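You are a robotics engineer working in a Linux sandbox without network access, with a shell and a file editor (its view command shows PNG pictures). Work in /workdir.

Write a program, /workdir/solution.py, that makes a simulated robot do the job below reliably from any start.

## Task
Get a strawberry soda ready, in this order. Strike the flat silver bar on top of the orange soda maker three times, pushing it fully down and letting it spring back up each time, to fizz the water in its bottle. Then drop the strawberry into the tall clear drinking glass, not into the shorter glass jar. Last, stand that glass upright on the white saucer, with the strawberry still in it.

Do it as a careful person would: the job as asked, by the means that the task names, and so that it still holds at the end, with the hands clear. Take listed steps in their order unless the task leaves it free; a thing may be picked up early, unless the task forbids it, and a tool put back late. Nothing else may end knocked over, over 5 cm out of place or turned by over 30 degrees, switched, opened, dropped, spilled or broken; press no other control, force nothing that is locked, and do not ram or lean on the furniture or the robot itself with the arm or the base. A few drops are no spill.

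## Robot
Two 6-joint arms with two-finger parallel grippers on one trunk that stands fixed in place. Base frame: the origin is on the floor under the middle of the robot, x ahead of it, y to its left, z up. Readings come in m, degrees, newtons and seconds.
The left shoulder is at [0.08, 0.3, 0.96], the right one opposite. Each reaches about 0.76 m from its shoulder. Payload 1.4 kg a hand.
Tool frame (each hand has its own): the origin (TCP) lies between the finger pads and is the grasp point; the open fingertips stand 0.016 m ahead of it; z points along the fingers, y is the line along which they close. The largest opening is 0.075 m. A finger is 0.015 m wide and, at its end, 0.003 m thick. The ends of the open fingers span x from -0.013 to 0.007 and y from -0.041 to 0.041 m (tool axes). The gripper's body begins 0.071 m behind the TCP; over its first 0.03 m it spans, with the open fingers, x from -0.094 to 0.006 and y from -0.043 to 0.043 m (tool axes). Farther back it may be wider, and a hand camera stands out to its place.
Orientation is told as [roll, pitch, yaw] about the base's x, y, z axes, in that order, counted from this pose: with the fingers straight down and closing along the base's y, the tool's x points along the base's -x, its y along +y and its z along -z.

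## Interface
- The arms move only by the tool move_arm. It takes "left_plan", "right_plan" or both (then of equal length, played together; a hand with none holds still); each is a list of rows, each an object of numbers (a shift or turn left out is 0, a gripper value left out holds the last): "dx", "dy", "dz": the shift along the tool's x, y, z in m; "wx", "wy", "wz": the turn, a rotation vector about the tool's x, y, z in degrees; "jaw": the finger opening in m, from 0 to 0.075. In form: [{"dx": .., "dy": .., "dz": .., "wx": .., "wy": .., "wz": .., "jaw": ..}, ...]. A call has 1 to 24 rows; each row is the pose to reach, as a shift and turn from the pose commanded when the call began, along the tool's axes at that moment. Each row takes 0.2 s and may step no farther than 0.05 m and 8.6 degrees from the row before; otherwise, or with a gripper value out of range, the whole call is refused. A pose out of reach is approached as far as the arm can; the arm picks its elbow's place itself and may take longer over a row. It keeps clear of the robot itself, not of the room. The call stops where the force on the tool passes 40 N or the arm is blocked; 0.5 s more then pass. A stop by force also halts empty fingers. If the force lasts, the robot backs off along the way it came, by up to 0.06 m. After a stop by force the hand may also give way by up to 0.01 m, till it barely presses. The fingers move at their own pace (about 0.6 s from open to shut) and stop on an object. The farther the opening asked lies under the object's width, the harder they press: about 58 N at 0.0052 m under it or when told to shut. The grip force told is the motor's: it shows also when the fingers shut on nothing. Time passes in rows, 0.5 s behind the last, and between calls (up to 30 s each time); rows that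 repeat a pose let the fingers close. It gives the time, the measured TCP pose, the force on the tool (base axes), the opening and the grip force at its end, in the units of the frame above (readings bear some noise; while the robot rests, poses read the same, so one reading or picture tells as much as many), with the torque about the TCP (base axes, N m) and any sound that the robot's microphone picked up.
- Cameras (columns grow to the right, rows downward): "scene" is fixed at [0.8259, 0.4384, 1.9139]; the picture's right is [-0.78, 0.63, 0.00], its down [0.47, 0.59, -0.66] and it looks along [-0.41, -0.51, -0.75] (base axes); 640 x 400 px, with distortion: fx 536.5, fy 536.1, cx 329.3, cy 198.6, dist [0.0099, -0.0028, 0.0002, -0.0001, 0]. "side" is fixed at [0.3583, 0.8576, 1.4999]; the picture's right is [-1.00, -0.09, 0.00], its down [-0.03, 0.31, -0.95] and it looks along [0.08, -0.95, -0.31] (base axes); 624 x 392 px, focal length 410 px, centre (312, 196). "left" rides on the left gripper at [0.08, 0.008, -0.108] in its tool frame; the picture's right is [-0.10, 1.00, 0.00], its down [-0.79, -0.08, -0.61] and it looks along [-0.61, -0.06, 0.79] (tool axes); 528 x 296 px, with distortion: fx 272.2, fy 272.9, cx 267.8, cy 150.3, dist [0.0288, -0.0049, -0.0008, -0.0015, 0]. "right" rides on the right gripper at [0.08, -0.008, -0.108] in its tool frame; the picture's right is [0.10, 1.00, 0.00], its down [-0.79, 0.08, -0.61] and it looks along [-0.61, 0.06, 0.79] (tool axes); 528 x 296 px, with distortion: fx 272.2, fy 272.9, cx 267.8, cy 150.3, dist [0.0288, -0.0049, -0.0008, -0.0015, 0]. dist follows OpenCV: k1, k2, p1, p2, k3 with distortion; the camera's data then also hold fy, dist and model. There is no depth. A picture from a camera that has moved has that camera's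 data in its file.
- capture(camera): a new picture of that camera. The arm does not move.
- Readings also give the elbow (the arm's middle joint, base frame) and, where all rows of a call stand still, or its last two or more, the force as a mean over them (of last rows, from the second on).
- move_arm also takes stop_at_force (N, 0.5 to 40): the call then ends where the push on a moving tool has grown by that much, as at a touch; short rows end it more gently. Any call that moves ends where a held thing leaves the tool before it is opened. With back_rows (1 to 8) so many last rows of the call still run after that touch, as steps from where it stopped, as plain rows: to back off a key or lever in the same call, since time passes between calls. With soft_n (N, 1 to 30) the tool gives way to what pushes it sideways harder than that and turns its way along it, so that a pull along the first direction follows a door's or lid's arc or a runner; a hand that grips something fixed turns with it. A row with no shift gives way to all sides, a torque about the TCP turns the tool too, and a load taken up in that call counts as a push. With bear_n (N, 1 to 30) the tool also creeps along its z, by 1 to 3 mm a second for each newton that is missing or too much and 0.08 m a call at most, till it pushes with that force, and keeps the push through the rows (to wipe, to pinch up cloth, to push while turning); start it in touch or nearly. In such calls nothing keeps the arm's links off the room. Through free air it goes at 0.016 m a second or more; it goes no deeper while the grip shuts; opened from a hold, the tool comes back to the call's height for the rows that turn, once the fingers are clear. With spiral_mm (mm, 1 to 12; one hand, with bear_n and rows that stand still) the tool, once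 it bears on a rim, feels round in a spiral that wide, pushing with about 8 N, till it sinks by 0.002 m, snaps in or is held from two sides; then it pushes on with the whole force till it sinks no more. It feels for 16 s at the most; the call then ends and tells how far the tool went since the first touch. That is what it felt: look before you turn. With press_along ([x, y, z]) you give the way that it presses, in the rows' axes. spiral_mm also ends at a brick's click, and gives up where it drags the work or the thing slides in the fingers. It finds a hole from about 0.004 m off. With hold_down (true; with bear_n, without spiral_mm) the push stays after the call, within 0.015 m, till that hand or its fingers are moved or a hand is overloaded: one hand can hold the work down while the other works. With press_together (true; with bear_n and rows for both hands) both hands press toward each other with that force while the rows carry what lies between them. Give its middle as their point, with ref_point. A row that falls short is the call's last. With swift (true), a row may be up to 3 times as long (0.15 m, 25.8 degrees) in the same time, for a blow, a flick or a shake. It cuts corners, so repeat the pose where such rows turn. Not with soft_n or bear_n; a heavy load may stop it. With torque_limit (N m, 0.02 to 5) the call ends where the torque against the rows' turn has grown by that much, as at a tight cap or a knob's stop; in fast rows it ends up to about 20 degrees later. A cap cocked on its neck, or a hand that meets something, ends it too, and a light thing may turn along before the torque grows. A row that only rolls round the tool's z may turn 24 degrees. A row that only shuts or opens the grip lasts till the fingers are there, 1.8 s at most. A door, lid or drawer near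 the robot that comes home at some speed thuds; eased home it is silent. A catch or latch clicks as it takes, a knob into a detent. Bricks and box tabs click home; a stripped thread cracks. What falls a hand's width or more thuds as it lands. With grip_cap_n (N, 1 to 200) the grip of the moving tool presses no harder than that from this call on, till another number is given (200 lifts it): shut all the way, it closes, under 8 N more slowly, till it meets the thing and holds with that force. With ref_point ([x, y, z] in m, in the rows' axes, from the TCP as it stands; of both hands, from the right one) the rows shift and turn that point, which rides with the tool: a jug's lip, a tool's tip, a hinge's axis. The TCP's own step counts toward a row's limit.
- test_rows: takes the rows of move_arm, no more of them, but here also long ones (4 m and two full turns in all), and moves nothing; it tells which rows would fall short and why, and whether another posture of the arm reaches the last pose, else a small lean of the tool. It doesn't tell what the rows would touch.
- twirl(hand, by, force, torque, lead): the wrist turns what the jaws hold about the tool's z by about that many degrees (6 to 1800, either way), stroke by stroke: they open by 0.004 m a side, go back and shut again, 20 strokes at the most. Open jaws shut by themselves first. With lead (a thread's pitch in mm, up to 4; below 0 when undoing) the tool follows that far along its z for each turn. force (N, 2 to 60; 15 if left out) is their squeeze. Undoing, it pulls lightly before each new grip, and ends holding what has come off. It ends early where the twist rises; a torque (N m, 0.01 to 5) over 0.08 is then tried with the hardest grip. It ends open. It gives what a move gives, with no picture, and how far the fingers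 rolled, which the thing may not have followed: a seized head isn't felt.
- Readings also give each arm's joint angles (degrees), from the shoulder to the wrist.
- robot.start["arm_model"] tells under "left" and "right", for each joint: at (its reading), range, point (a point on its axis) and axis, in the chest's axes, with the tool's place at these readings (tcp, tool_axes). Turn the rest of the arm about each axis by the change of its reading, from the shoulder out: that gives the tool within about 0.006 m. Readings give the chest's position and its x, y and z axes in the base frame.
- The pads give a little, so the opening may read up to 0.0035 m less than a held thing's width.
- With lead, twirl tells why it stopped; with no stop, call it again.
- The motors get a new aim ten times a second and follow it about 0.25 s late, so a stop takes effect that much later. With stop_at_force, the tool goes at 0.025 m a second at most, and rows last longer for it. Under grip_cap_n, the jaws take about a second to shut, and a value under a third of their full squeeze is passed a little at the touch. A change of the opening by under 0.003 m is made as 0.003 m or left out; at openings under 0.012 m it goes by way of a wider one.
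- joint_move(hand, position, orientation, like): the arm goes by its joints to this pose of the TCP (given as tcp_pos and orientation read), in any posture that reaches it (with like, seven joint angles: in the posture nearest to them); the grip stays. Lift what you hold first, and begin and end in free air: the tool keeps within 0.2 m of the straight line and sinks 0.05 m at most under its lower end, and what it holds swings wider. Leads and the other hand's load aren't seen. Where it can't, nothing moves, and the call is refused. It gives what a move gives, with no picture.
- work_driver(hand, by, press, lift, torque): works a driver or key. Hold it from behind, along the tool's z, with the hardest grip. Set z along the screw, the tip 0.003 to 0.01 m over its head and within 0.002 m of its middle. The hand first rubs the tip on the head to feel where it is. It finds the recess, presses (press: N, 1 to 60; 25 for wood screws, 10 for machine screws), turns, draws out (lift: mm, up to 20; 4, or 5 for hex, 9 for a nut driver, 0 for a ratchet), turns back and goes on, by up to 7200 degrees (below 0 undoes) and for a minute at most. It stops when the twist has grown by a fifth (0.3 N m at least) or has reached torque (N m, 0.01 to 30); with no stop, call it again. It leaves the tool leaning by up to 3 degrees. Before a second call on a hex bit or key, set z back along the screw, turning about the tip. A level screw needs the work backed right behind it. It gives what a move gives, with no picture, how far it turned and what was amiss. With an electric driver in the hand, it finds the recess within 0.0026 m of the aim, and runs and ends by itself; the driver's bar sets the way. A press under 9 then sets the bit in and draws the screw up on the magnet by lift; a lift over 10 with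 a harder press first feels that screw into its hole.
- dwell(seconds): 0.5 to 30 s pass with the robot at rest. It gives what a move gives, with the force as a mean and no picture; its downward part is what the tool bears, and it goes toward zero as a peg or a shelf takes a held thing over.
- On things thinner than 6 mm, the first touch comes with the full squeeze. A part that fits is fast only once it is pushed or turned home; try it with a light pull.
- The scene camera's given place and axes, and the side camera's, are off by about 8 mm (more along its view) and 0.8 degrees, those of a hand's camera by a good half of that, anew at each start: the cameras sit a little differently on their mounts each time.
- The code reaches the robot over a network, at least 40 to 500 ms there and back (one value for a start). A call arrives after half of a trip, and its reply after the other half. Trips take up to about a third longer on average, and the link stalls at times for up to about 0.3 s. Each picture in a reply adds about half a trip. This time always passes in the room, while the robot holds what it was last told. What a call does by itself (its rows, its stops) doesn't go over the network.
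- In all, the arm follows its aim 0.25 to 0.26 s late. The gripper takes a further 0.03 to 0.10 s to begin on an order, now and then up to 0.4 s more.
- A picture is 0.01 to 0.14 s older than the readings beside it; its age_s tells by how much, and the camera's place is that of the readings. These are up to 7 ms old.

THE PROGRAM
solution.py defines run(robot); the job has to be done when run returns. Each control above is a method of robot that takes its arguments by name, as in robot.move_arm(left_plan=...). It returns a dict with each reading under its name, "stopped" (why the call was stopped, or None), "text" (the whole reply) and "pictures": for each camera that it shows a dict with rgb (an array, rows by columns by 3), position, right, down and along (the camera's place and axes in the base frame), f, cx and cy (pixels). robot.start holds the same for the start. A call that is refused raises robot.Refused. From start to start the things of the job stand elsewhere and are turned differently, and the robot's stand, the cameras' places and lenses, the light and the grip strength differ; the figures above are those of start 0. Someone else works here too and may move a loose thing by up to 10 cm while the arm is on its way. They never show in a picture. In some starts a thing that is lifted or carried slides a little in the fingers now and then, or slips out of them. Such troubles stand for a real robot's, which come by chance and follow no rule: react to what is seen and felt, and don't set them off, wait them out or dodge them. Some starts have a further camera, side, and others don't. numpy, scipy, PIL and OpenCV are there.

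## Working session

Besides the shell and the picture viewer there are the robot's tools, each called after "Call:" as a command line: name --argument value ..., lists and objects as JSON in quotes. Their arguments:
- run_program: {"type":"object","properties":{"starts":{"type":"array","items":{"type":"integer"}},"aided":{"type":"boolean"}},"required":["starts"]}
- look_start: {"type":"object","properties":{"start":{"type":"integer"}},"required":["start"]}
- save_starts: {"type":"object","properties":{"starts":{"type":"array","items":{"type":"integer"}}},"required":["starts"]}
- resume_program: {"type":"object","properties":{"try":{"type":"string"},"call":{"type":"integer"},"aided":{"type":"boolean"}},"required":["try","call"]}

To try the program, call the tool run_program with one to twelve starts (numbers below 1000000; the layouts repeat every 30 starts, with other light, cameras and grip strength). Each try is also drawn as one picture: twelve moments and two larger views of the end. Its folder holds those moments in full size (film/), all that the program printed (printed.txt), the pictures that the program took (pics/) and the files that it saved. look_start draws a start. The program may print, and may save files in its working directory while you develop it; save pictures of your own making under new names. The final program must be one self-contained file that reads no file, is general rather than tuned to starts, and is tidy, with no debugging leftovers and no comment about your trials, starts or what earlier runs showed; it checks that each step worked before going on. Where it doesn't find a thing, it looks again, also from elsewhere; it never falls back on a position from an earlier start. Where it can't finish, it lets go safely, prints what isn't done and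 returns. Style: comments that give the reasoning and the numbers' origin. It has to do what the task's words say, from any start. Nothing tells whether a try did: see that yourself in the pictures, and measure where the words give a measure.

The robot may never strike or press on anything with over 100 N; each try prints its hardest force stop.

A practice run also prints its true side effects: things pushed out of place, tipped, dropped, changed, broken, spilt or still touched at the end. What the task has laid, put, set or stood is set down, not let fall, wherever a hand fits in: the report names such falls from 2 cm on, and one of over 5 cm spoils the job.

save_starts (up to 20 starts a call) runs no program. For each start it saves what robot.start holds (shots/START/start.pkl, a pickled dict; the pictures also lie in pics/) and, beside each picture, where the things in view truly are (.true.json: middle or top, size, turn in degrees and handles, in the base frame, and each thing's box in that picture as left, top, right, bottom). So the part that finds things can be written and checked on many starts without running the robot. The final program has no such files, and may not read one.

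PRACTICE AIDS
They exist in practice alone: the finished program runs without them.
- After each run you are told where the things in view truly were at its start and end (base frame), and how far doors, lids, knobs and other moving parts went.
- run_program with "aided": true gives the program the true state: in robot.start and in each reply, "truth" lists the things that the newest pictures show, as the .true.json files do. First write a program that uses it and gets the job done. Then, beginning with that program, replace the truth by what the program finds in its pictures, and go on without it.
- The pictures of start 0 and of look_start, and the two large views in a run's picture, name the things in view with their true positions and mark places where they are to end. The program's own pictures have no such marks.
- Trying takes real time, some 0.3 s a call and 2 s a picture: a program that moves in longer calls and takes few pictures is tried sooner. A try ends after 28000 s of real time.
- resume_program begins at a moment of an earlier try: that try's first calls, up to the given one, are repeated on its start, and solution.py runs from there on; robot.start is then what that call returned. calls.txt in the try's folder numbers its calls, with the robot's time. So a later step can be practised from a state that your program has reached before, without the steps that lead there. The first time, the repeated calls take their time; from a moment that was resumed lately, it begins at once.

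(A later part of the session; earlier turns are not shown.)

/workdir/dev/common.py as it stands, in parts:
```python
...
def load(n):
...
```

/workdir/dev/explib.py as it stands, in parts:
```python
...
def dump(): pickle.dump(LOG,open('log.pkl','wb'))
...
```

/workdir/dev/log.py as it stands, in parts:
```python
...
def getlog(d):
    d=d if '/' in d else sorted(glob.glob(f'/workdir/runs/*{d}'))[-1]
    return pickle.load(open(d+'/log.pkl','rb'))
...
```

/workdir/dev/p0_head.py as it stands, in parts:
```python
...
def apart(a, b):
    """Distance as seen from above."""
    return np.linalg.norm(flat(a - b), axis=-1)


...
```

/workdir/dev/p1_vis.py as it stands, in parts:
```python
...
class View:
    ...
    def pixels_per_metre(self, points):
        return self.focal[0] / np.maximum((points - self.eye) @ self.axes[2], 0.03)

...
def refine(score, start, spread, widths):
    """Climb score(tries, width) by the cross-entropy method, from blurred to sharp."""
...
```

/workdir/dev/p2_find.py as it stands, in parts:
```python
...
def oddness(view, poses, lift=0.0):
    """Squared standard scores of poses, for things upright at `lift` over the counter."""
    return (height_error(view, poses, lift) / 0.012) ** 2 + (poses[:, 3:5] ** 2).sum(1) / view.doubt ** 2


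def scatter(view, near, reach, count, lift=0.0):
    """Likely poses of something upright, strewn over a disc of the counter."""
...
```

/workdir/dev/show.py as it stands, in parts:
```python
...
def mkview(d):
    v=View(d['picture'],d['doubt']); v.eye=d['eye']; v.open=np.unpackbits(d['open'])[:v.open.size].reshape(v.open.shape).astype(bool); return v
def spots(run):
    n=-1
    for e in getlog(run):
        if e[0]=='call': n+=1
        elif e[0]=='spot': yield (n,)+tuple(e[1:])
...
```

```bash
cd /workdir/dev && cat p4_job.py
```

```text
# ---------------------------------------------------------------------------------------------
# The job
# ---------------------------------------------------------------------------------------------

class Unfinished(Exception):
    """The job can't be taken further."""


MAKER, BERRY, GLASS, SAUCER = "soda maker", "strawberry", "glass", "saucer"
FINDERS = {MAKER: find_makers, BERRY: find_berries, GLASS: find_glasses, SAUCER: find_saucers}
ENOUGH = {MAKER: 0.55, BERRY: 0.5, GLASS: 0.28, SAUCER: 0.4}  # the least scores that count as seen
COUNTER_MIDDLE = np.array([0.5, 0.0, COUNTER])
NUDGED = 0.14  # how far from its last place a thing is sought: someone's 0.1 m, and our own error

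BERRY_JAW = 0.05
BERRY_PAD = np.array([-0.001, 0.0, 0.008])  # the spot of the pads that takes the berry; tool frame
BERRY_WAIST = 0.013                         # its height then, which leaves the tips 0.004 off the counter
GLASS_WAIST = 0.062  # over the glass's centre of weight, and the gripper's body clears the rim by 0.012
CARRY_LIFT = SAUCER_HEIGHT + 0.014


class Job:
    def __init__(self, robot):
        self.robot = robot
        self.arms = [Arm(robot, side) for side in BASES]
        self.working = None  # the arm that is out; the other is parked
        self.places = {}     # where each thing was last seen
        self.leads = {}      # where the last survey puts the things that no close look has found yet
        self.surveys = 0
        self.strikes = 0
        self.foot = None     # the held glass's foot and its upright, in the tool frame

    # Getting about

    def rise(self, arm):
        if arm.place[2] < TRAVEL_HEIGHT - 0.025:
            arm.line(*(arm.over(arm.place, arm.axes) or arm.drawn_in(arm.heading_to(arm.place))))

    def park(self):
        arm = self.working
        self.rise(arm)
        arm.swing(*arm.drawn_in(arm.heading_to(arm.place)))
        arm.swing(*arm.drawn_in(35 * arm.outward))
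        self.working = None

    def travel(self, arm, place, axes, jaw=WIDE_OPEN):
        """Take a hand to a pose at travelling height or above."""
        if self.working not in (None, arm):
            self.park()
        self.working = arm
        self.rise(arm)
        here, there = arm.heading_to(arm.place), arm.heading_to(place)
        if max(arm.place[2], place[2]) > TRAVEL_HEIGHT + 0.1:  # to or from the bar
            arm.swing(*arm.drawn_in(here))
            arm.swing(*arm.drawn_in(there))
        arm.glide(place, axes, jaw=None if arm.load else jaw)

    def nearest(self, place):
        return min(self.arms, key=lambda arm: apart(arm.base, place))

    def clearance(self, arm, poses, gap, but):
        """The least room between the hand at these poses and the things, bar one, or its own arm."""
        maker = self.places[MAKER]
        # Upright cylinders, as (place, radius, height over the counter).
        around = [(maker + [-0.05, 0, 0], 0.095, 0.02), (maker + [-0.05, 0, 0], 0.055, 0.365),
                  (maker + [0.06, 0, 0], 0.06, 0.365), (arm.base, 0.05, 0.35)]
        sizes = {GLASS: (GLASS_RADIUS, GLASS_HEIGHT), SAUCER: (SAUCER_RADIUS, SAUCER_HEIGHT)}
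        around += [(self.places[name], *size) for name, size in sizes.items()
                   if name not in but and apart(self.places[name], self.places[but[0]]) > size[0] - 0.01]
        points = np.vstack([place + hand_points(gap) @ axes.T for place, axes in poses])
        return min(np.maximum(apart(points, place) - radius, points[:, 2] - COUNTER - height).min()
                   for place, radius, height in around)

    def free_spot(self):
        """A bare place that both arms reach: as far out as glass and saucer are, and near the middle."""
        ahead = (self.places[GLASS][0] + self.places[SAUCER][0]) / 2
        spots = [np.array([ahead, aside, COUNTER]) for aside in sorted(np.arange(-0.3, 0.31, 0.02), key=abs)]
        return max(spots, key=lambda spot: min(0.13, *(apart(spot, self.places[name]) for name in (BERRY, GLASS, SAUCER))))

    # Looking

    def survey(self):
        """Sweep the counter with each hand's camera, and list where the things may be."""
        views = []
        for arm in self.arms:
            snapshots = []
            for heading in ((10, -20, -45), (25, -5, -33))[self.surveys % 2]:
                self.travel(arm, *arm.drawn_in(heading * arm.outward))
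                snapshots.append(arm.snapshot())
            # Each pose of the arms hides another part of the counter from the fixed cameras.
            views += [View(self.robot.capture(camera=camera)["pictures"][camera])
                      for camera in ("scene", "side") if camera in self.robot.start["pictures"]]
            if not self.surveys:
                arm.calibrate(snapshots)
            views += [arm.view(*snapshot) for snapshot in snapshots]
        self.surveys += 1
        for view in views: note('survey', view=view, found=[])  #DEV
        for name, find in FINDERS.items():
            if name not in self.places:
                seen = [sighting for view in views for sighting in find(view, COUNTER_MIDDLE, 0.6)
                        if sighting.score > ENOUGH[name] and not (name == GLASS and is_jar(view, sighting))]
                self.leads[name] = self.agree(seen, ENOUGH[name])
        note('leads', self.leads)  #DEV

    @staticmethod
    def agree(sightings, enough):
        """Places that the sightings point to, those with the most support first."""
        places = np.array([sighting.place for sighting in sightings]).reshape(-1, 3)
        weights = np.array([max(sighting.score - enough, 0) ** 2 for sighting in sightings])
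        close = apart(places[:, None], places[None]) < 0.06
        leads = []
        while weights.any() and len(leads) < 3:
            members = close[np.argmax(close @ weights)]
            leads.append(flat(np.average(places, 0, weights * members)) + COUNTER * UP)
            weights[members] = 0
        return leads

    def vantage(self, arm, name, place):
        """A pose whose camera has the thing whole in view, between and just under the fingertips."""
        heading = arm.heading_to(place)
        if name == MAKER:
            return arm.steepest(place + BAR_END - 0.24 * toward(heading) - 0.04 * UP, heading, 50) or arm.drawn_in(heading)
        middle, off_fingers = (GLASS_HEIGHT / 2, 24 if arm.load else 28) if name == GLASS else (0.015, 23)
        for tilt in range(15, 56, 5):
            axes = attitude(heading, tilt)
            camera = axes @ CAMERA_AT
            back = (TRAVEL_HEIGHT + camera[2] - COUNTER - middle) * np.tan(np.radians(tilt + off_fingers))
            pose = flat(place - camera) - back * toward(heading) + TRAVEL_HEIGHT * UP, axes
            if arm.reaches(*pose):
                return pose
        return arm.drawn_in(heading)

    def spot(self, view, name, near, reach=NUDGED):
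        """The thing in this picture, or None. Its place is kept."""
        found = FINDERS[name](view, near, reach)
        if name == GLASS and name not in self.places:
            found = [glass for glass in found if not is_jar(view, glass)]
        note(name, [(s.place.round(3).tolist(), round(s.score, 2), round(s.share, 2)) for s in found[:2]], view=view, found=found)  #DEV
        found = rescue(view, name, near, reach, found)  #DEV
        if not found or found[0].score < ENOUGH[name] * max(found[0].share, 0.7):
            return None
        self.places[name] = found[0].place
        return found[0]

    def expect(self, view, name, near, within):
        """The thing, which has to be where the move that is under way was planned for."""
        seen = self.spot(view, name, near)
        if not seen or apart(seen.place, near) > within:
            raise Setback(f"the {name} isn't where it was")
        return seen

    def guesses(self, name):
        """Where to look for a thing: at its last place, then where one survey after another points."""
        last = self.places.get(name)
        if last is not None:
            yield last
            yield last - 0.08 * unit(flat(last - self.nearest(last).base))  # it may lie under the hand
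            del self.places[name]
        for _ in range(2):
            if name not in self.leads:
                self.survey()
            yield from self.leads.pop(name)
        if last is not None:
            self.places[name] = last

    def inspect(self, name, arm=None):
        """Go and see the thing from close by. Gives its sighting and the view."""
        for guess in self.guesses(name):
            for _ in range(3):
                looker = arm or self.nearest(guess)
                self.travel(looker, *self.vantage(looker, name, guess))
                view = looker.look()
                seen = self.spot(view, name, guess)
                if not seen:
                    break
                if apart(seen.place, guess) < 0.035:
                    return seen, view
                guess = seen.place
        raise Unfinished(f"the {name} is nowhere to be seen")

    def get_ready(self):
        for arm in self.arms:
            # The hands may hang in front of the counter's edge, so first straight up.
            arm.line(flat(arm.place) - [0.005, 0, 0] + max(arm.place[2], 1.01) * UP, attitude(0, 5))
            self.working = arm
            self.park()
        for name in (SAUCER, BERRY, GLASS):
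            self.inspect(name)
        return True

    # Fizzing

    def fizz(self):
        maker, _ = self.inspect(MAKER)
        arm, heading = self.working, self.working.heading_to(maker.point(BAR_END))
        # A second look from just before the bar, where the hand's wrong tilt hardly matters.
        before = arm.steepest(maker.point(BAR_END) - 0.1 * toward(heading) - 0.015 * UP, heading, 65)
        if before is None:
            raise Unfinished("the bar is out of reach")
        arm.swing(*before, jaw=0.05)
        bar = self.expect(arm.look(), MAKER, maker.place, 0.06).point(BAR_END)
        # The fingers point a little up, so that their flat undersides meet the bar at its very end,
        # and are nearly shut, so that it can't pass between them. The stretched arm sags, so it
        # has to reach 0.025 higher than it hovers.
        hover = bar + 0.012 * toward(heading) + 0.033 * UP
        highest = arm.steepest(hover + 0.025 * UP, heading, 100)
        if highest is None:
            raise Unfinished("the bar is out of reach")
        arm.swing(hover - 0.08 * toward(heading), attitude(heading, 90), jaw=0.02)
        arm.line(highest[0] - 0.05 * toward(heading), highest[1])
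        try:
            while self.strikes < 3:
                arm.settle(hover, within=0.006)
                self.strike(arm, bar, highest)
        finally:
            arm.line(arm.place - 0.08 * toward(heading), attitude(heading, 90))
        return True

    def strike(self, arm, bar, highest):
        """One blow from above the bar, down to its stop, and up again till it has sprung back."""
        # The bar stops 0.02 down and needs some 5 N there. The soft arm gives that when it is held
        # back by 0.055, while its wrist yields by 10 degrees. Soon after, it calls itself blocked.
        heading, tilt = heading_and_tilt(highest[1])
        down = flat(arm.aim[0]) + (bar[2] - 0.065) * UP, attitude(heading, tilt - 10)
        replies = [arm.follow([down] * 2, swift=True)]
        note('strike', tilt, arm.place[2] - down[0][2], bar[2] - arm.place[2], 'lever', lever())  #DEV
        if not replies[0]["stopped"]:
            replies.append(arm.follow([(flat(down[0]) + (arm.place[2] - 0.065) * UP, down[1])], swift=True))
            note('deeper', bar[2] - arm.place[2], 'lever', lever())  #DEV
        if arm.place[2] < bar[2] - 0.04:
            raise Setback("the fingers went past the bar")
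        clicked = any("click" in reply["text"] for reply in replies)
        self.strikes += clicked
        arm.line(*highest, pace=0.045)
        note('up', arm.place[2] - bar[2], 'lever', lever())  #DEV
        if not clicked:
            raise Setback("the bar didn't click")

    # The strawberry

    def plan_berry_grip(self, arms):
        """The best (arm, gripping pose, pose just before it) that keeps the hand off the other things."""
        berry, best, least = self.places[BERRY], None, np.inf
        for arm, swerve, tilt in itertools.product(arms, range(-105, 106, 15), range(0, 51, 5)):
            axes = attitude(arm.heading_to(berry) + swerve, tilt)
            grip = berry + BERRY_WAIST * UP - axes @ BERRY_PAD, axes
            before = grip[0] - 0.04 * axes[:, 2], axes
            cost = abs(swerve) / 90 + abs(tilt - 20) / 45 + 5 * max(apart(arm.base, self.places[GLASS]) - 0.5, 0)
            if cost > least or not (arm.reaches(*grip) and arm.reaches(*before) and arm.over(*before)):
                continue
            way = [grip, *straight(grip, before, 0.02), *straight(before, arm.over(*before), 0.03)]
            room = self.clearance(arm, way, BERRY_JAW, but=[BERRY])
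            cost += 100 * max(0.025 - room, 0)
            if room > 0.002 and cost < least:
                best, least = (arm, grip, before), cost
        return best

    def pick_berry(self):
        plan = self.plan_berry_grip(self.arms)
        berry, view = self.inspect(BERRY, plan and plan[0])
        plan = self.plan_berry_grip([self.working]) or self.plan_berry_grip(self.arms)
        if plan is None:
            self.move_glass(self.free_spot())
            raise Setback("no hand can get at the strawberry")
        arm, grip, before = plan
        note('berry plan', arm.side, heading_and_tilt(grip[1]), arm.heading_to(grip[0]))  #DEV
        self.travel(arm, *arm.over(*before), jaw=BERRY_JAW)
        arm.line(before[0] + 0.01 * UP, before[1])
        for back in (0.02, 0.0):
            seen = self.expect(arm.look(), BERRY, berry.place, 0.03)
            arm.settle(grip[0] + seen.place - berry.place - back * grip[1][:, 2], within=0.002 + back / 10)
        # 4 N holds its few grams well and stays under the 7 N that would dent it.
        arm.grip(BERRY, 4, 0.018, 0.036)
        # Straight up at first, for the counter's edge may be close behind it.
        arm.shift(arm.place + 0.03 * UP, pace=0.015)

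    def lay_berry(self, arm):
        spot = self.free_spot()
        pose = arm.steepest(spot + (BERRY_WAIST + 0.02) * UP, arm.heading_to(spot), 15)
        self.travel(arm, *arm.over(*pose))
        arm.line(*pose)
        arm.settle(pose[0] - 0.005 * UP, within=0.004)
        arm.release(BERRY_JAW)
        self.places[BERRY] = spot

    def release_berry(self, arm):
        """Bring the berry just over the rim and let go, if the glass is still seen under it."""
        glass, _ = self.inspect(GLASS, arm)
        heading = arm.heading_to(glass.place)
        # At 25 degrees or more, the gripper's body hardly juts out beyond the glass.
        pose = arm.steepest(flat(glass.point(GLASS_HEIGHT * UP)) + (TRAVEL_HEIGHT + 0.01) * UP, heading, 25)
        if pose is None or heading_and_tilt(pose[1])[1] > 75:
            self.lay_berry(arm)
            raise Setback("the glass is out of this arm's reach")
        arm.glide(*pose)
        arm.settle(glass.point((GLASS_HEIGHT + 0.035) * UP) - arm.axes @ BERRY_PAD, within=0.003)
        self.expect(arm.look(), GLASS, glass.place, 0.025)
        arm.release(arm.gap + 0.015)

    def berry_in_glass(self):
        glass, view = self.inspect(GLASS, self.working)
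        for berry in find_berries(view, glass.place, 0.1):
            # Where the line of sight meets the level at which a berry lies in the glass. Inside,
            # that is within 0.014 of the axis; outside, 0.036 or more from it.
            ray, up = berry.place + BERRY_RADIUS * UP - view.eye, glass.axes[:, 2]
            middle = glass.place + (GLASS_FLOOR + BERRY_RADIUS) * up
            off = np.linalg.norm(view.eye + ray * ((middle - view.eye) @ up) / (ray @ up) - middle)
            note('in glass?', off, berry.score)  #DEV
            if off < 0.026 and berry.score > 0.3:
                self.places[BERRY] = glass.place
                return True
        return False

    def drop_berry(self):
        holder = next((arm for arm in self.arms if arm.load), None)
        if holder is None:
            if self.berry_in_glass():
                return True
            self.pick_berry()
        self.release_berry(holder or self.working)
        return False

    # The glass

    def glass_poses(self, arm, foot, but):
        """The best (gripping pose, pose before it) for a glass that stands or is to stand here, or None."""
        best, least = None, np.inf
        for swerve, tilt in itertools.product(range(-60, 61, 10), (50, 55, 60)):
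            heading = arm.heading_to(foot) + swerve
            grip = foot + GLASS_WAIST * UP, attitude(heading, tilt)
            before = grip[0] - 0.065 * toward(heading), grip[1]
            cost = abs(swerve) / 40 + abs(tilt - 55) / 10
            # Sagging under the glass, the hand is aimed up to 0.025 higher than it carries.
            if cost > least or not (arm.reaches(grip[0] + (CARRY_LIFT + 0.025) * UP, grip[1])
                                    and arm.reaches(*before) and arm.over(*before)):
                continue
            room = self.clearance(arm, [grip, before], WIDE_OPEN, but)
            cost += 100 * max(0.02 - room, 0)
            if room > 0.002 and cost < least:
                best, least = (grip, before), cost
        return best

    def grip_glass(self, arm):
        """Slide the open fingers round the glass, with 0.003 to spare a side, and shut them."""
        planned = self.inspect(GLASS, arm)[0].place
        poses = self.glass_poses(arm, planned, [GLASS])
        if poses is None:
            raise Setback("no hand can get at the glass")
        grip, before = poses
        self.travel(arm, *arm.over(*before))
        arm.line(before[0] + 0.005 * UP, before[1])
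        for back in (0.055, 0.04, 0.0):
            glass = self.expect(arm.look(), GLASS, planned, 0.035)
            arm.settle(glass.point(GLASS_WAIST * UP) - back * unit(grip[0] - before[0]), within=0.0015 if back else 0.004)
        arm.grip(GLASS, 25, 0.06, 0.074)
        # The fingers have centred it between them.
        self.foot = (glass.place - arm.place) @ arm.axes * [1, 0, 1], heading_and_tilt(arm.axes)[1]

    def holding_over(self, place, heading):
        """The pose that holds the glass upright with its foot at this place."""
        foot, tilt = self.foot
        axes = attitude(heading, tilt)
        return place - axes @ foot, axes

    def stand_glass(self, arm, place, heading):
        """Lower the glass till what is under it has taken its weight, let go and draw back."""
        arm.settle(*self.holding_over(place + CARRY_LIFT * UP, heading), within=0.003)
        over, axes = self.holding_over(place + 0.015 * UP, heading)
        arm.shift(over, axes)
        # The glass weighs the hand down by up to 0.02, so the aim goes on that far after the touch.
        sag = arm.aim[0][2] - arm.place[2]
        for _ in range(14):
            arm.shift(flat(over) + (arm.place[2] - 0.007) * UP, axes)
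            note('lower', arm.place[2] - over[2] + 0.015, arm.aim[0] - arm.place, heading_and_tilt(arm.axes), arm.gap)  #DEV
            if arm.aim[0][2] - arm.place[2] < sag - 0.022:
                break
        self.places[GLASS] = place
        self.leave_glass(arm)

    def leave_glass(self, arm):
        arm.release(WIDE_OPEN)
        arm.shift(arm.place - 0.07 * toward(heading_and_tilt(arm.axes)[0]), pace=0.012)

    def move_glass(self, spot=None):
        """Stand the glass at a spot of the counter, else on the saucer or, failing that, within its arm's reach."""
        able = [arm for arm in self.arms if self.glass_poses(arm, self.places[GLASS], [GLASS])]
        if not able:
            raise Unfinished("no hand can get at the glass")
        goal = self.places[SAUCER] if spot is None else spot
        arm = min(able, key=lambda arm: max(apart(arm.base, self.places[GLASS]), apart(arm.base, goal)))
        if spot is None:
            goal = self.inspect(SAUCER, arm)[0].place
        self.grip_glass(arm)
        arm.settle(*self.holding_over(self.places[GLASS] + CARRY_LIFT * UP, heading_and_tilt(arm.axes)[0]), within=0.004)
        for _ in range(4):
            poses = self.glass_poses(arm, goal, [SAUCER, GLASS])
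            if poses is None and spot is None:
                goal = spot = self.free_spot()
                continue
            if poses is None:
                break
            heading = heading_and_tilt(poses[0][1])[0]
            if spot is not None:
                return self.stand_glass(arm, spot, heading)
            # From 0.06 short of the saucer's middle, the low camera still sees most of its rim.
            arm.shift(*self.holding_over(goal + CARRY_LIFT * UP - 0.06 * toward(heading), heading), pace=0.015)
            saucer = self.spot(arm.look(), SAUCER, goal)
            if not saucer:
                break
            moved, goal = apart(saucer.place, goal), flat(saucer.place) + self.places[GLASS][2] * UP
            if moved < 0.025:
                arm.settle(*self.holding_over(goal + CARRY_LIFT * UP, heading), within=0.004)
                self.spot(arm.look(), SAUCER, goal, 0.03)  #DEV
                return self.stand_glass(arm, goal + SAUCER_FLOOR * UP, heading)
        raise Setback("the saucer isn't where it was")

    def place_glass(self):
        glass, view = self.inspect(GLASS, self.working)
        if apart(glass.place, self.places[SAUCER]) < 0.05:
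            saucer = self.spot(view, SAUCER, glass.place)
            note('on saucer?', saucer and apart(saucer.place, glass.place))  #DEV
            if saucer and apart(saucer.place, glass.place) < 0.016:
                return True
        self.move_glass()
        return False

    # The whole

    def get_clear(self):
        """After a setback: a held glass goes back, and a low, empty hand draws back the way it came."""
        arm = self.working
        if arm and arm.load == GLASS:
            self.stand_glass(arm, self.places[GLASS], arm.heading_to(self.places[GLASS]))
        elif arm and not arm.load and arm.place[2] < COUNTER + GLASS_HEIGHT:
            if apart(arm.place, self.places[GLASS]) < 0.06 and heading_and_tilt(arm.axes)[1] > 45:
                self.leave_glass(arm)
            else:
                arm.release(max(arm.gap, BERRY_JAW))
                arm.shift(arm.place - 0.03 * arm.axes[:, 2])

    def persist(self, step):
        """Repeat a step till it sees that it is done."""
        trouble = "it doesn't look done"
        for _ in range(10):
            try:
                if step():
                    return
            except Setback as setback:
                trouble = setback
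                note('SETBACK', setback)  #DEV
                with contextlib.suppress(Setback):
                    self.get_clear()
        raise Unfinished(trouble)

    def finish(self):
        """Put down whatever is held, and take the hands away."""
        for arm in self.arms:
            if arm.load == BERRY:
                self.lay_berry(arm)
        if self.working:
            if self.working.load:
                self.get_clear()
            self.park()
        return True


def run(robot):
    job = Job(robot)
    steps = [("find the things", job.get_ready), ("strike the bar three times", job.fizz),
             ("drop the strawberry into the glass", job.drop_berry),
             ("stand the glass on the saucer", job.place_glass)]
    try:
        while steps:
            job.persist(steps[0][1])
            steps.pop(0)
        if not job.berry_in_glass():
            print("Not done: the strawberry isn't seen in the glass any more.")
    except (Unfinished, robot.Refused) as trouble:
        print(f"Not done: {'; '.join(name for name, _ in steps)} ({trouble}).")
    try:
        job.persist(job.finish)
    except (Unfinished, robot.Refused) as trouble:
        print(f"The hands aren't clear ({trouble}).")
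```

```bash
cd /workdir/dev && cat devtail.py mods.py common.py show.py summ.py log.py ed.py
```

```text
# ---- development harness ----
import pickle, traceback, time
_LOG = []; _T = {}
def _fmt(x):
    if isinstance(x, (float, np.floating)): return f'{x:.4f}'
    if isinstance(x, np.ndarray): return str(x.round(4).tolist())
    if isinstance(x, dict): return '{' + ', '.join(f'{k}: {_fmt(v)}' for k, v in x.items()) + '}'
    if isinstance(x, (list, tuple)): return '[' + ', '.join(map(_fmt, x)) + ']'
    return str(x)
_NAMES = {'glass': 'water glass', 'saucer': 'saucer', 'strawberry': 'strawberry', 'soda maker': 'soda maker lever'}
def note(*a, view=None, found=None):
    extra = ''
    if view is not None:
        _LOG.append(('spot', a[0], dict(eye=view.eye, picture=view.picture, open=np.packbits(view.open), doubt=view.doubt), [vars(f) for f in found], dict(_T)))
        if _NAMES.get(a[0]) in _T: extra = ' true ' + str(_T[_NAMES[a[0]]]['centre'])
    _LOG.append(('note', ' '.join(map(_fmt, a)) + extra))
def lever(): return _T.get('soda maker lever', {}).get('now')
RESCUE = True
def rescue(view, name, near, reach, found):
    if not RESCUE or name not in (GLASS, SAUCER) or _NAMES[name] not in _T: return found
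    c = np.array(_T[_NAMES[name]]['centre']) - [0, 0, 0.055 if name == GLASS else 0.012]
    good = bool(found) and found[0].score >= ENOUGH[name] * max(found[0].share, 0.7)
    if good and apart(found[0].place, c) < 0.04: return found
    if apart(c, near) > 0.04:
        if good: note('RESCUE false', name)
        return []
    note('RESCUE', name); found = FINDERS[name](view, c, 0.02)
    for f in found: f.score = 1
    return found
class _Robot:
    def __init__(s, r): s.r = r; s.start = r.start; s.Refused = r.Refused; s.n = 0; _LOG.append(('call', 'start', {}, r.start)); s.truth(r.start)
    def truth(s, reply): _T.update({t['name']: t for t in reply.get('truth', [])})
    def __getattr__(s, name):
        def call(**kw):
            reply = getattr(s.r, name)(**kw); s.n += 1; s.truth(reply); _LOG.append(('call', name, kw, reply))
            return reply
        return call
_run = run
def run(robot):
    t0 = time.process_time()
    try: _run(_Robot(robot))
    except Exception: print(traceback.format_exc())
    finally:
        print('cpu', round(time.process_time() - t0)); pickle.dump(_LOG, open('log.pkl', 'wb'))
import warnings; warnings.simplefilter('ignore')
import glob
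for f in sorted(glob.glob('/workdir/dev/p[0-9]_*.py')): exec(compile(open(f).read(),f,'exec'))
import pickle, json, numpy as np, os, glob
def load(n):
    s=pickle.load(open(f'/workdir/shots/{n}/start.pkl','rb'))
    t={}
    for f in glob.glob(f'/workdir/shots/{n}/pics/*.true.json'):
        for th in json.load(open(f))['things']:
            t.setdefault(th['name'],th)
    ts={th['name']:th for th in json.load(open(f'/workdir/shots/{n}/pics/000_scene.true.json'))['things']}
    t.update(ts)
    return s,t
import cv2
def proj(p, P):
    P=np.atleast_2d(np.asarray(P,float))-p['position']
    x=P@p['right']; y=P@p['down']; z=P@p['along']
    x=x/z;y=y/z
    d=p.get('dist'); 
    if d is not None:
        r2=x*x+y*y; k=1+d[0]*r2+d[1]*r2*r2+d[4]*r2**3
        x,y=x*k+2*d[2]*x*y+d[3]*(r2+2*x*x), y*k+d[2]*(r2+2*y*y)+2*d[3]*x*y
    return np.stack([p['cx']+p['f']*x,p['cy']+p.get('fy',p['f'])*y],-1)
def crop(img,c,h,s):
    M=np.array([[s,0,(h-c[0])*s],[0,s,(h-c[1])*s]],float)
    return cv2.warpAffine(img,M,(int(2*h*s),int(2*h*s)),flags=cv2.INTER_CUBIC)
def save(fn,img): cv2.imwrite(fn,np.ascontiguousarray(img[...,::-1]) if img.ndim==3 else img)
def grid(ims,n):
    h=max(i.shape[0] for i in ims); w=max(i.shape[1] for i in ims)
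    o=np.zeros((h*((len(ims)+n-1)//n),w*n,3),np.uint8)
    for k,i in enumerate(ims):
        if i.ndim==2: i=np.dstack([i]*3)
        o[k//n*h:k//n*h+i.shape[0],k%n*w:k%n*w+i.shape[1]]=i
    return o
def pics(run,tags=None,cams=None):
    L=pickle.load(open(f'/workdir/runs/{run}/log.pkl','rb')); T={}; last=None
    for tag,side,r in L:
        T.update({t['name']:t for t in r.get('truth',[])})
        if 'left_tcp_pos' in r: last=r
        for c,p in r['pictures'].items():
            if (tags is None or tag in tags) and (cams is None or c in cams): yield tag,c,p,dict(T),last
def ring(c,r,z,n=40):
    a=np.linspace(0,2*np.pi,n); return np.stack([c[0]+r*np.cos(a),c[1]+r*np.sin(a),np.full(n,z)],1)
def poly(im,uv,col,s=1): cv2.polylines(im,[np.clip(np.round(((uv+0.5)*s-0.5)*8),-1e5,1e5).astype(np.int32)],False,col,1,cv2.LINE_AA,3)
def label(im,t): im=np.ascontiguousarray(im); cv2.putText(im,t,(5,15),0,0.5,(255,255,0),1); return im
import sys
from mods import *
from common import *
from log import getlog
def mkview(d):
    v=View(d['picture'],d['doubt']); v.eye=d['eye']; v.open=np.unpackbits(d['open'])[:v.open.size].reshape(v.open.shape).astype(bool); return v
def spots(run):
    n=-1
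    for e in getlog(run):
        if e[0]=='call': n+=1
        elif e[0]=='spot': yield (n,)+tuple(e[1:])
def draw(v,name,found,s=1,T=None):
    im=cv2.resize(v.rgb,None,fx=s,fy=s,interpolation=cv2.INTER_CUBIC) if s!=1 else v.rgb.copy()
    for k,f in enumerate(found[:1]):
        f=Sighting(**f) if isinstance(f,dict) else f
        def rg(r,h): a=np.linspace(0,2*np.pi,40); return v.project(f.place+np.c_[r*np.cos(a),r*np.sin(a),np.full(40,h)]@f.axes.T)
        c=(0,255,0)
        if name=='glass': poly(im,rg(.033,.11),c,s); poly(im,rg(.027,.008),c,s)
        elif name=='saucer': poly(im,rg(.07,.023),c,s)
        elif name=='strawberry': poly(im,rg(.0135,.008),c,s)
        else:
            for pts,_ in MAKER_PARTS:
                h=cv2.convexHull(v.project(f.place+pts@f.axes.T).astype(np.float32))[:,0]; poly(im,np.vstack([h,h[:1]]),c,s)
    return im
if __name__=='__main__':
    run=sys.argv[1]; want=list(map(int,sys.argv[2:]))
    ims=[]
    for n,name,d,found,T in spots(run):
        if want and n not in want: continue
        v=mkview(d); ims.append(label(draw(v,name,found),f'{n} {name} '+(f"{found[0]['score']:.2f} {found[0]['share']:.2f}" if found else '-')))
    save('/workdir/dev/o.png',grid(ims,3 if len(ims)>4 else 2))
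import sys,glob,re,os
from log import *
for d in sorted(glob.glob(f'/workdir/runs/{sys.argv[1]}_*'),key=lambda d:int(d.split('start')[-1])):
    if not os.path.exists(d+'/log.pkl'): continue
    L=getlog(d); n=-1; out=[]; lev=[]; T={}; hist={}
    for e in L:
        if e[0]=='call':
            n+=1; r=e[3]
            for t in r.get('truth',[]):
                if t['name'] in('water glass','saucer','strawberry'):
                    c=np.array(t['centre']); h=hist.setdefault(t['name'],[(n,c)])
                    if np.linalg.norm(c-h[-1][1])>0.0025: h.append((n,c))
            if r.get('stopped'): out.append(f'#{n} STOP '+re.sub(r'.*hand\): |;.*|\(the read.*','',r['stopped'])[:60])
        elif e[0]=='note':
            s=e[1]
            if s.startswith(('strike','deeper')): lev.append(s.split()[-1][:3])
            if s.startswith(('RESCUE','SETBACK','glass gap','on saucer')): out.append(f'#{n} '+s[:50])
    g=hist['water glass']; s=hist['saucer']
    pre=[(k,((c-g[0][1])*1000).round().astype(int).tolist()) for k,c in g[1:] if np.linalg.norm(c-g[0][1])<0.03 and abs(c[2]-g[0][1][2])<0.004][:3]
    print(d.split('/')[-1],n,'calls; lever',' '.join(lev),'| final',((g[-1][1]-s[-1][1])*1000).round().astype(int).tolist(),'nudged',pre,'\n   ','; '.join(out)[:700], open(d+'/printed.txt').read().strip().replace('\n',' ')[-200:])
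import pickle,sys,numpy as np,glob
def getlog(d):
    d=d if '/' in d else sorted(glob.glob(f'/workdir/runs/*{d}'))[-1]
    return pickle.load(open(d+'/log.pkl','rb'))
if __name__=='__main__':
    L=getlog(sys.argv[1]); full=len(sys.argv)>2; n=-1; lo,hi=(map(int,sys.argv[2:4]) if len(sys.argv)>3 else (0,9999))
    for e in L:
        if e[0]=='call':
            n+=1; r=e[3]
            if e[1]=='move_arm' and lo<=n<=hi:
                side='left' if 'left_plan' in e[2] else 'right'
                ex=[l for l in r['text'].split('\n') if not l.startswith(('left_','right_','chest','time_s')) and 'joints allow' not in l and l.strip() and not l.startswith(('stops so far','stopped in'))]
                if full or ex or r['stopped']: print(f'  #{n} t{r["time_s"]}',side[0],len(e[2][side+'_plan']),r[side+'_tcp_pos'],r[side+'_orientation'],'gap',r[side+'_finger_gap'],r[side+'_grasp_force'],r['stopped'] or '',[x[:150] for x in ex] or '')
        elif e[0]=='note' and lo<=n<=hi and e[1]!='survey': print(f'#{n}',e[1][:230])
def sub(f,a,b):
    f='/workdir/dev/'+f; s=open(f).read(); assert s.count(a)==1,(f,a,s.count(a)); open(f,'w').write(s.replace(a,b))
def between(f,a,b,new):
    f='/workdir/dev/'+f; s=open(f).read(); assert s.count(a)==1,(f,a,s.count(a)); i=s.index(a); j=s.index(b,i+1) if b else len(s); open(f,'w').write(s[:i]+new+s[j:])
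```

```bash
cd /workdir/dev && export OMP_NUM_THREADS=1 OPENBLAS_NUM_THREADS=1 && cat > t10.py <<'E'
from show import *
for n,name,d,found,T in spots('011_start12'):
    if name in('glass','saucer'):
        print(n,name,T['water glass' if name=='glass' else name]); 
        if n>40: break
import numpy as np
P=[]
for k in range(40):
    s,t=load(k); p=s['pictures']; P.append(np.r_[p['scene']['position'],p['scene']['f'],p['scene']['rgb'].shape[1],'side' in p])
print(np.array(P).round(2)[:30])
E
python3 t10.py; ls ../runs
```

```text
30 saucer {'name': 'saucer', 'centre': [0.479, 0.376, 0.902], 'size': [0.14, 0.14, 0.023], 'yaw': 109.0, 'tilt': 0, 'foot_top_z': [0.89, 0.913]}
34 glass {'name': 'water glass', 'centre': [0.502, 0.014, 0.945], 'size': [0.072, 0.072, 0.11], 'yaw': -88.0, 'tilt': 0, 'foot_top_z': [0.89, 1.0]}
61 glass {'name': 'water glass', 'centre': [0.502, 0.014, 0.945], 'size': [0.072, 0.072, 0.11], 'yaw': -88.0, 'tilt': 0, 'foot_top_z': [0.89, 1.0]}
[[ 8.300e-01  4.400e-01  1.910e+00  5.365e+02  6.400e+02  1.000e+00]
 [ 9.000e-02  6.000e-01  1.990e+00  4.116e+02  6.400e+02  1.000e+00]
 [ 2.500e-01  7.600e-01  1.660e+00  4.152e+02  6.400e+02  1.000e+00]
 [ 6.700e-01  6.900e-01  1.900e+00  4.540e+02  6.400e+02  1.000e+00]
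 [ 5.000e-01 -7.100e-01  1.780e+00  4.958e+02  6.400e+02  1.000e+00]
 [ 5.800e-01  5.700e-01  1.930e+00  5.022e+02  6.400e+02  1.000e+00]
 [ 4.400e-01  8.500e-01  1.860e+00  3.915e+02  6.400e+02  1.000e+00]
 [ 4.100e-01  8.200e-01  1.870e+00  3.732e+02  6.400e+02  1.000e+00]
 [ 5.300e-01 -6.900e-01  1.830e+00  4.639e+02  6.400e+02  1.000e+00]
 [ 6.100e-01 -6.900e-01  1.800e+00  4.572e+02  6.400e+02  1.000e+00]
 [ 6.600e-01  7.100e-01  1.880e+00  4.457e+02  6.400e+02  1.000e+00]
 [ 5.300e-01 -5.700e-01  1.920e+00  5.039e+02  6.400e+02  1.000e+00]
 [ 1.800e-01  8.900e-01  1.690e+00  3.390e+02  6.400e+02  1.000e+00]
 [-1.800e-01 -8.300e-01  2.110e+00  4.831e+02  6.400e+02  1.000e+00]
 [ 4.300e-01 -8.000e-01  1.820e+00  5.052e+02  6.400e+02  1.000e+00]
 [ 9.000e-01 -3.200e-01  1.910e+00  5.409e+02  6.400e+02  1.000e+00]
 [ 1.800e-01  6.500e-01  1.790e+00  3.272e+02  6.400e+02  1.000e+00]
 [ 7.900e-01 -4.000e-01  1.990e+00  5.409e+02  6.400e+02  1.000e+00]
 [ 5.000e-02  1.420e+00  2.250e+00  5.409e+02  6.400e+02  1.000e+00]
 [ 2.300e-01 -4.800e-01  1.960e+00  3.696e+02  6.400e+02  1.000e+00]
 [ 6.200e-01 -6.700e-01  1.910e+00  5.409e+02  6.400e+02  1.000e+00]
 [ 2.500e-01  1.240e+00  1.850e+00  4.963e+02  6.400e+02  1.000e+00]
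 [ 8.800e-01 -2.500e-01  1.950e+00  5.409e+02  6.400e+02  1.000e+00]
 [ 9.500e-01  4.400e-01  1.870e+00  4.889e+02  6.400e+02  1.000e+00]
 [ 3.800e-01 -5.500e-01  1.950e+00  5.409e+02  6.400e+02  1.000e+00]
 [-2.000e-02  6.600e-01  1.810e+00  3.801e+02  6.400e+02  1.000e+00]
 [ 6.300e-01 -6.500e-01  1.830e+00  4.341e+02  6.400e+02  1.000e+00]
 [ 2.000e-01 -5.300e-01  1.930e+00  3.953e+02  6.400e+02  1.000e+00]
 [ 1.800e-01  6.100e-01  1.840e+00  3.318e+02  6.400e+02  1.000e+00]
 [ 1.700e-01  6.400e-01  1.970e+00  4.020e+02  6.400e+02  1.000e+00]]
003_start0
004_start0
005_start16
006_start16
007_start1
007_start13
007_start17
007_start2
007_start3
007_start8
008_start4
009_start4
010_start4
010_start5
010_start6
010_start7
011_start10
011_start11
011_start12
011_start14
011_start15
011_start18
011_start19
011_start9
```

```bash
cd /workdir/dev && ls ../runs/011_start12 ../runs/011_start12/pics | head -50; python3 log.py 011_start11 | cut -c1-200
```

```text
../runs/011_start12:
calls.txt
film
film.png
log.pkl
pics
printed.txt
solution.py

../runs/011_start12/pics:
000_left.json
000_left.png
000_right.json
000_right.png
000_scene.json
000_scene.png
000_side.json
000_side.png
012_left.json
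012_left.png
014_left.json
014_left.png
017_left.json
017_left.png
018_scene.json
018_scene.png
019_side.json
019_side.png
024_right.json
024_right.png
026_right.json
026_right.png
028_right.json
028_right.png
030_scene.json
030_scene.png
031_side.json
031_side.png
037_left.json
037_left.png
039_left.json
039_left.png
042_left.json
042_left.png
047_left.json
047_left.png
049_left.json
049_left.png
076_left.json
076_left.png
#26 leads {soda maker: [[0.7305, 0.0071, 0.89]], strawberry: [[0.4713, 0.0338, 0.89], [0.755, 0.0346, 0.89]], glass: [[0.4957, -0.1466, 0.89], [0.7206, -0.4561, 0.89], [0.6506, 0.5257, 0.89]], saucer:
#30 saucer [[[0.4230, 0.2150, 0.8870], 0.6100, 0.8800], [[0.4230, 0.2150, 0.8860], 0.6100, 0.9000]] true [0.424, 0.22, 0.902]
#32 strawberry [[[0.4690, 0.0350, 0.8910], 0.7800, 1.0000]] true [0.471, 0.039, 0.905]
#36 glass [[[0.4920, -0.1440, 0.8860], 0.6000, 1.0000], [[0.4920, -0.1440, 0.8860], 0.5900, 1.0000]] true [0.495, -0.141, 0.945]
#42 soda maker [[[0.7350, 0.0070, 0.8890], 0.7400, 1.0000]] true [0.716, 0.02, 1.245]
#44 soda maker [[[0.7330, 0.0130, 0.8920], 0.7100, 1.0000]] true [0.716, 0.02, 1.245]
  #52 t92.3 l 2 [0.6418, 0.0221, 1.2484] [-179.7, -66.1, 154.1] gap 0.0199 0.1  ['heard: click']
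#52 strike 115.0000 0.0580 0.0070 lever 7.3000
#53 deeper 0.0075 lever 7.3000
#54 up 0.0604 lever -0.0000
  #56 t96.4 l 2 [0.6496, 0.0188, 1.2519] [179.6, -65.6, 154.6] gap 0.0199 0.7  ['heard: click']
#56 strike 115.0000 0.0615 0.0035 lever 7.3000
#57 deeper 0.0039 lever 7.3000
#58 up 0.0568 lever -0.0000
  #61 t101.3 l 2 [0.6399, 0.0215, 1.2474] [179.6, -66.2, 155.1] gap 0.0199 0.3  ['heard: click']
#61 strike 115.0000 0.0570 0.0080 lever 7.3000
#62 deeper 0.0086 lever 7.3000
#63 up 0.0585 lever -0.0000
#68 glass [[[0.4960, -0.1460, 0.8940], 0.6100, 1.0000], [[0.4960, -0.1460, 0.8940], 0.5900, 1.0000]] true [0.495, -0.141, 0.945]
#72 strawberry [[[0.4710, 0.0360, 0.8840], 0.7800, 1.0000]] true [0.471, 0.039, 0.905]
#72 berry plan right [39.3000, 25.0000] 39.3000
#75 strawberry [[[0.5270, 0.0560, 0.8880], 0.7600, 0.9200]] true [0.526, 0.061, 0.905]
#75 SETBACK the strawberry isn't where it was
#80 glass [[[0.4940, -0.1450, 0.8850], 0.5800, 1.0000], [[0.4940, -0.1460, 0.8860], 0.5800, 1.0000]] true [0.495, -0.141, 0.945]
#82 strawberry [[[0.5420, 0.0650, 0.8820], 0.7800, 1.0000]] true [0.54, 0.067, 0.905]
#82 berry plan right [37.1159, 40.0000] 37.1159
#85 strawberry [[[0.5400, 0.0620, 0.8900], 0.7600, 1.0000]] true [0.54, 0.067, 0.905]
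#88 strawberry [[[0.5410, 0.0630, 0.8900], 0.7600, 1.0000]] true [0.54, 0.067, 0.905]
#90 strawberry gap 0.0255
#94 glass [[[0.5010, -0.1430, 0.8740], 0.3800, 0.9000], [[0.5010, -0.1430, 0.8750], 0.3700, 0.9000]] true [0.495, -0.141, 0.945]
#98 glass [[[0.4990, -0.1440, 0.8890], 0.2600, 0.6000], [[0.5000, -0.1450, 0.8790], 0.2500, 0.6200]] true [0.495, -0.141, 0.945]
  #99 t151.8 r 1 [0.504, -0.1445, 1.0242] [0.0, -29.5, 19.4] gap 0.0406 0.0  ['heard: thud']
#102 glass [[[0.4940, -0.1430, 0.8850], 0.5800, 1.0000], [[0.4940, -0.1430, 0.8850], 0.5600, 1.0000]] true [0.495, -0.141, 0.945]
#102 in glass? 0.0028 0.7788
#104 glass [[[0.4930, -0.1430, 0.8860], 0.6200, 1.0000], [[0.4930, -0.1420, 0.8860], 0.6100, 1.0000]] true [0.495, -0.141, 0.945]
#108 saucer [[[0.4230, 0.2160, 0.8880], 0.6900, 1.0000], [[0.4230, 0.2160, 0.8880], 0.6900, 1.0000]] true [0.424, 0.22, 0.902]
#110 glass [[[0.4940, -0.1500, 0.8930], 0.5500, 1.0000], [[0.5190, -0.1670, 0.9090], 0.3200, 1.0000]] true [0.495, -0.141, 0.945]
#113 glass [[[0.4940, -0.1490, 0.8950], 0.6200, 1.0000], [[0.4940, -0.1490, 0.8950], 0.6200, 1.0000]] true [0.495, -0.141, 0.945]
#120 glass [[[0.4950, -0.1450, 0.8960], 0.6400, 1.0000], [[0.4940, -0.1440, 0.8960], 0.6400, 1.0000]] true [0.495, -0.141, 0.945]
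#124 glass [[[0.4940, -0.1440, 0.8960], 0.6100, 1.0000], [[0.4940, -0.1440, 0.8960], 0.6100, 1.0000]] true [0.495, -0.141, 0.945]
#127 glass gap 0.0647
#136 saucer [[[0.5620, 0.2380, 0.8730], 0.3700, 0.8800], [[0.5610, 0.2380, 0.8740], 0.3700, 0.9000]] true [0.424, 0.22, 0.902]
#136 RESCUE saucer
#136 SETBACK the saucer isn't where it was
#140 lower 0.0052 [0.0052, -0.0072, 0.0173] [-45.7180, 55.1001] 0.0647
#141 lower 0.0014 [0.0045, -0.0062, 0.0141] [-45.6172, 55.9001] 0.0647
#142 lower 0.0014 [0.0011, -0.0015, 0.0071] [-45.7000, 57.7000] 0.0647
#143 lower 0.0012 [-0.002, 0.0026, 0.0003] [-45.6845, 57.7001] 0.0647
#144 lower 0.0007 [-0.0046, 0.007, -0.0062] [-45.7845, 57.7001] 0.0647
#145 lower -0.0000 [-0.0062, 0.0072, -0.0125] [-45.6000, 56.7000] 0.0647
#150 glass [[[0.5160, -0.1690, 0.9110], 0.3600, 1.0000], [[0.5140, -0.1690, 0.9110], 0.3600, 1.0000]] true [0.494, -0.144, 0.945]
#154 saucer [[[0.4210, 0.2130, 0.8880], 0.7900, 1.0000], [[0.4210, 0.2130, 0.8880], 0.7900, 1.0000]] true [0.424, 0.22, 0.902]
#156 glass [[[0.4940, -0.1480, 0.8830], 0.5500, 0.9800], [[0.4940, -0.1480, 0.8840], 0.5400, 0.9800]] true [0.494, -0.144, 0.945]
#159 glass [[[0.4930, -0.1460, 0.8840], 0.5900, 1.0000], [[0.6300, -0.1190, 0.9070], 0.4500, 1.0000]] true [0.494, -0.144, 0.945]
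#166 glass [[[0.4950, -0.1500, 0.8840], 0.4800, 1.0000], [[0.6120, -0.1280, 0.9080], 0.3900, 1.0000]] true [0.494, -0.144, 0.945]
#170 glass [[[0.4930, -0.1470, 0.8840], 0.6100, 1.0000], [[0.6090, -0.1290, 0.9090], 0.4300, 1.0000]] true [0.494, -0.144, 0.945]
#173 glass gap 0.0666
#177 saucer [[[0.4250, 0.2260, 0.8890], 0.4700, 0.6700], [[0.4250, 0.2250, 0.8890], 0.4700, 0.6700]] true [0.424, 0.22, 0.902]
#179 saucer [[[0.4700, 0.2450, 0.8940], 0.2200, 0.6700]] true [0.424, 0.22, 0.902]
#179 RESCUE saucer
#181 lower 0.0100 [0.0024, 0.0041, 0.0123] [54.6833, 56.4001] 0.0666
#182 lower 0.0093 [0.0002, 0.0016, 0.006] [54.6836, 56.7001] 0.0666
#183 lower 0.0090 [-0.0015, -0.0008, -0.0007] [54.7836, 56.7001] 0.0666
#184 lower 0.0086 [-0.0033, -0.0027, -0.0073] [54.8000, 56.7000] 0.0666
#189 glass [[[0.4300, 0.2320, 0.8940], 0.5900, 1.0000], [[0.4360, 0.2440, 0.8710], 0.4600, 1.0000]] true [0.427, 0.235, 0.95]
#189 saucer [[[0.4220, 0.2130, 0.8880], 0.8000, 1.0000], [[0.4220, 0.2130, 0.8880], 0.8000, 1.0000]] true [0.425, 0.222, 0.902]
#189 on saucer? 0.0204
#193 saucer [[[0.4240, 0.2180, 0.8870], 0.6500, 1.0000], [[0.4240, 0.2180, 0.8870], 0.6400, 1.0000]] true [0.425, 0.222, 0.902]
#195 glass [[[0.4290, 0.2320, 0.8970], 0.5500, 1.0000], [[0.4290, 0.2320, 0.8970], 0.5400, 1.0000]] true [0.427, 0.235, 0.95]
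#198 glass [[[0.4150, 0.2340, 0.8930], 0.6500, 1.0000], [[0.4150, 0.2350, 0.8930], 0.6000, 1.0000]] true [0.427, 0.235, 0.95]
#202 glass [[[0.4530, 0.2280, 0.8910], 0.5000, 1.0000], [[0.4520, 0.2300, 0.8900], 0.4800, 1.0000]] true [0.427, 0.235, 0.95]
#209 glass [[[0.4590, 0.2300, 0.8840], 0.5400, 1.0000], [[0.4810, 0.2270, 0.8920], 0.3600, 1.0000]] true [0.427, 0.235, 0.95]
#216 glass gap 0.0619
#221 saucer [[[0.4930, 0.1870, 0.8720], 0.3700, 0.6700], [[0.5230, 0.1860, 0.8640], 0.3700, 0.7700]] true [0.426, 0.224, 0.902]
#221 RESCUE saucer
#223 saucer [[[0.4320, 0.2190, 0.8880], 0.4400, 0.6900], [[0.4310, 0.2200, 0.8890], 0.4200, 0.7100]] true [0.426, 0.224, 0.902]
#225 saucer [[[0.4660, 0.1880, 0.9070], 0.3400, 0.7500], [[0.4810, 0.2260, 0.8970], 0.3200, 0.6500]] true [0.426, 0.224, 0.902]
#225 RESCUE saucer
#228 lower 0.0133 [0.0091, -0.001, 0.0109] [-12.0469, 55.4005] 0.0619
#229 lower 0.0083 [0.0078, -0.0012, 0.0089] [-12.0466, 55.3005] 0.0619
#230 lower 0.0005 [0.0079, -0.0015, 0.0097] [-12.0460, 55.1005] 0.0619
#231 lower -0.0048 [0.0075, -0.0022, 0.008] [-12.1348, 55.7002] 0.0619
#232 lower -0.0053 [0.0039, -0.0012, 0.0015] [-12.2319, 57.2002] 0.0619
#233 lower -0.0057 [-0.0004, -0.0001, -0.0051] [-11.9840, 57.1001] 0.0619
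#234 lower -0.0060 [-0.005, 0.0012, -0.0118] [-12.1000, 57.0000] 0.0619
#239 glass [[[0.4190, 0.2220, 0.8970], 0.6000, 1.0000], [[0.4190, 0.2220, 0.8970], 0.5700, 1.0000]] true [0.418, 0.224, 0.95]
#239 saucer [[[0.4260, 0.2220, 0.8870], 0.6000, 0.8800], [[0.5320, 0.1850, 0.8830], 0.3400, 1.0000]] true [0.426, 0.224, 0.902]
#239 on saucer? 0.0068
#241 glass [[[0.4190, 0.2210, 0.8970], 0.6100, 1.0000], [[0.4190, 0.2210, 0.8970], 0.5900, 1.0000]] true [0.418, 0.224, 0.95]
#241 in glass? 0.0116 0.7564
```

```bash
cd /workdir/dev && export OMP_NUM_THREADS=1 OPENBLAS_NUM_THREADS=1 && cat > mkset.py <<'E'
# collect the logged close looks at glass and saucer, with a reference fit near the truth
import sys,glob,os,pickle
from show import *
from multiprocessing import Pool
TN={'glass':'water glass','saucer':'saucer'}
def one(run):
    out=[]; n=-1; last={}
    for e in getlog(run):
        if e[0]=='call':
            n+=1
            if 'left_tcp_pos' in e[3]: last=e[3]
        elif e[0]=='spot' and e[1] in TN and TN[e[1]] in e[4]:
            _,name,d,found,T=e; v=mkview(d)
            c=np.array(T[TN[name]]['centre'])-[0,0,0.055 if name=='glass' else 0.012]
            side=min(('left','right'),key=lambda s:np.linalg.norm(np.array(last[s+'_tcp_pos'])-v.eye))
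            gap=last[side+'_finger_gap']; load='berry' if 0.021<gap<0.03 else 'glass' if 0.058<gap<0.07 else ''
            ev=glass_evidence if name=='glass' else saucer_evidence
            def score(p,w): return np.nan_to_num(ev(v,p,w)).mean(1)-0.008*oddness(v,p)
            w=np.round(np.maximum(np.array([0.008,0.005,0.003,0.002])*v.pixels_per_metre(c),[3,2.5,2,1.5]),1)
            P=scatter(v,c,0.016,12000); s=score(P,w[1]); best=None
            for k in np.argsort(-s)[[0,5,20,60]]:
                p=refine(score,P[k],[0.004]*3+[0.02]*2,w[1:])[None]; sc=score(p,w[2])[0]
                if apart(p[0,:3],c)<0.025 and (best is None or sc>best[0]): best=sc,p[0],np.isfinite(ev(v,p,w[3])).mean()
            out.append(dict(run=os.path.basename(run),n=n,name=name,d=d,true=c,load=load,side=side,ref=best,found=found,T=T,tcp=np.array(last[side+'_tcp_pos']),ori=last[side+'_orientation'],gap=gap))
    return out
if __name__=='__main__':
    os.makedirs('sets',exist_ok=True)
    runs=[r for a in sys.argv[1:] for r in sorted(glob.glob(f'/workdir/runs/{a}_*'))]
    with Pool(2) as p:
        for r,o in zip(runs,p.imap(one,runs)): pickle.dump(o,open(f'sets/{os.path.basename(r)}.pkl','wb')); print(r,len(o))
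E
time python3 mkset.py 008 010 011
```

```text
/workdir/runs/008_start4 17
/workdir/runs/010_start4 22
/workdir/runs/010_start5 29
/workdir/runs/010_start6 59
/workdir/runs/010_start7 20
/workdir/runs/011_start10 17
/workdir/runs/011_start11 35
/workdir/runs/011_start12 32
/workdir/runs/011_start14 18
/workdir/runs/011_start15 2
/workdir/runs/011_start18 22
/workdir/runs/011_start19 2
/workdir/runs/011_start9 17
real	0m53.958s
user	1m39.594s
sys	0m3.362s
```

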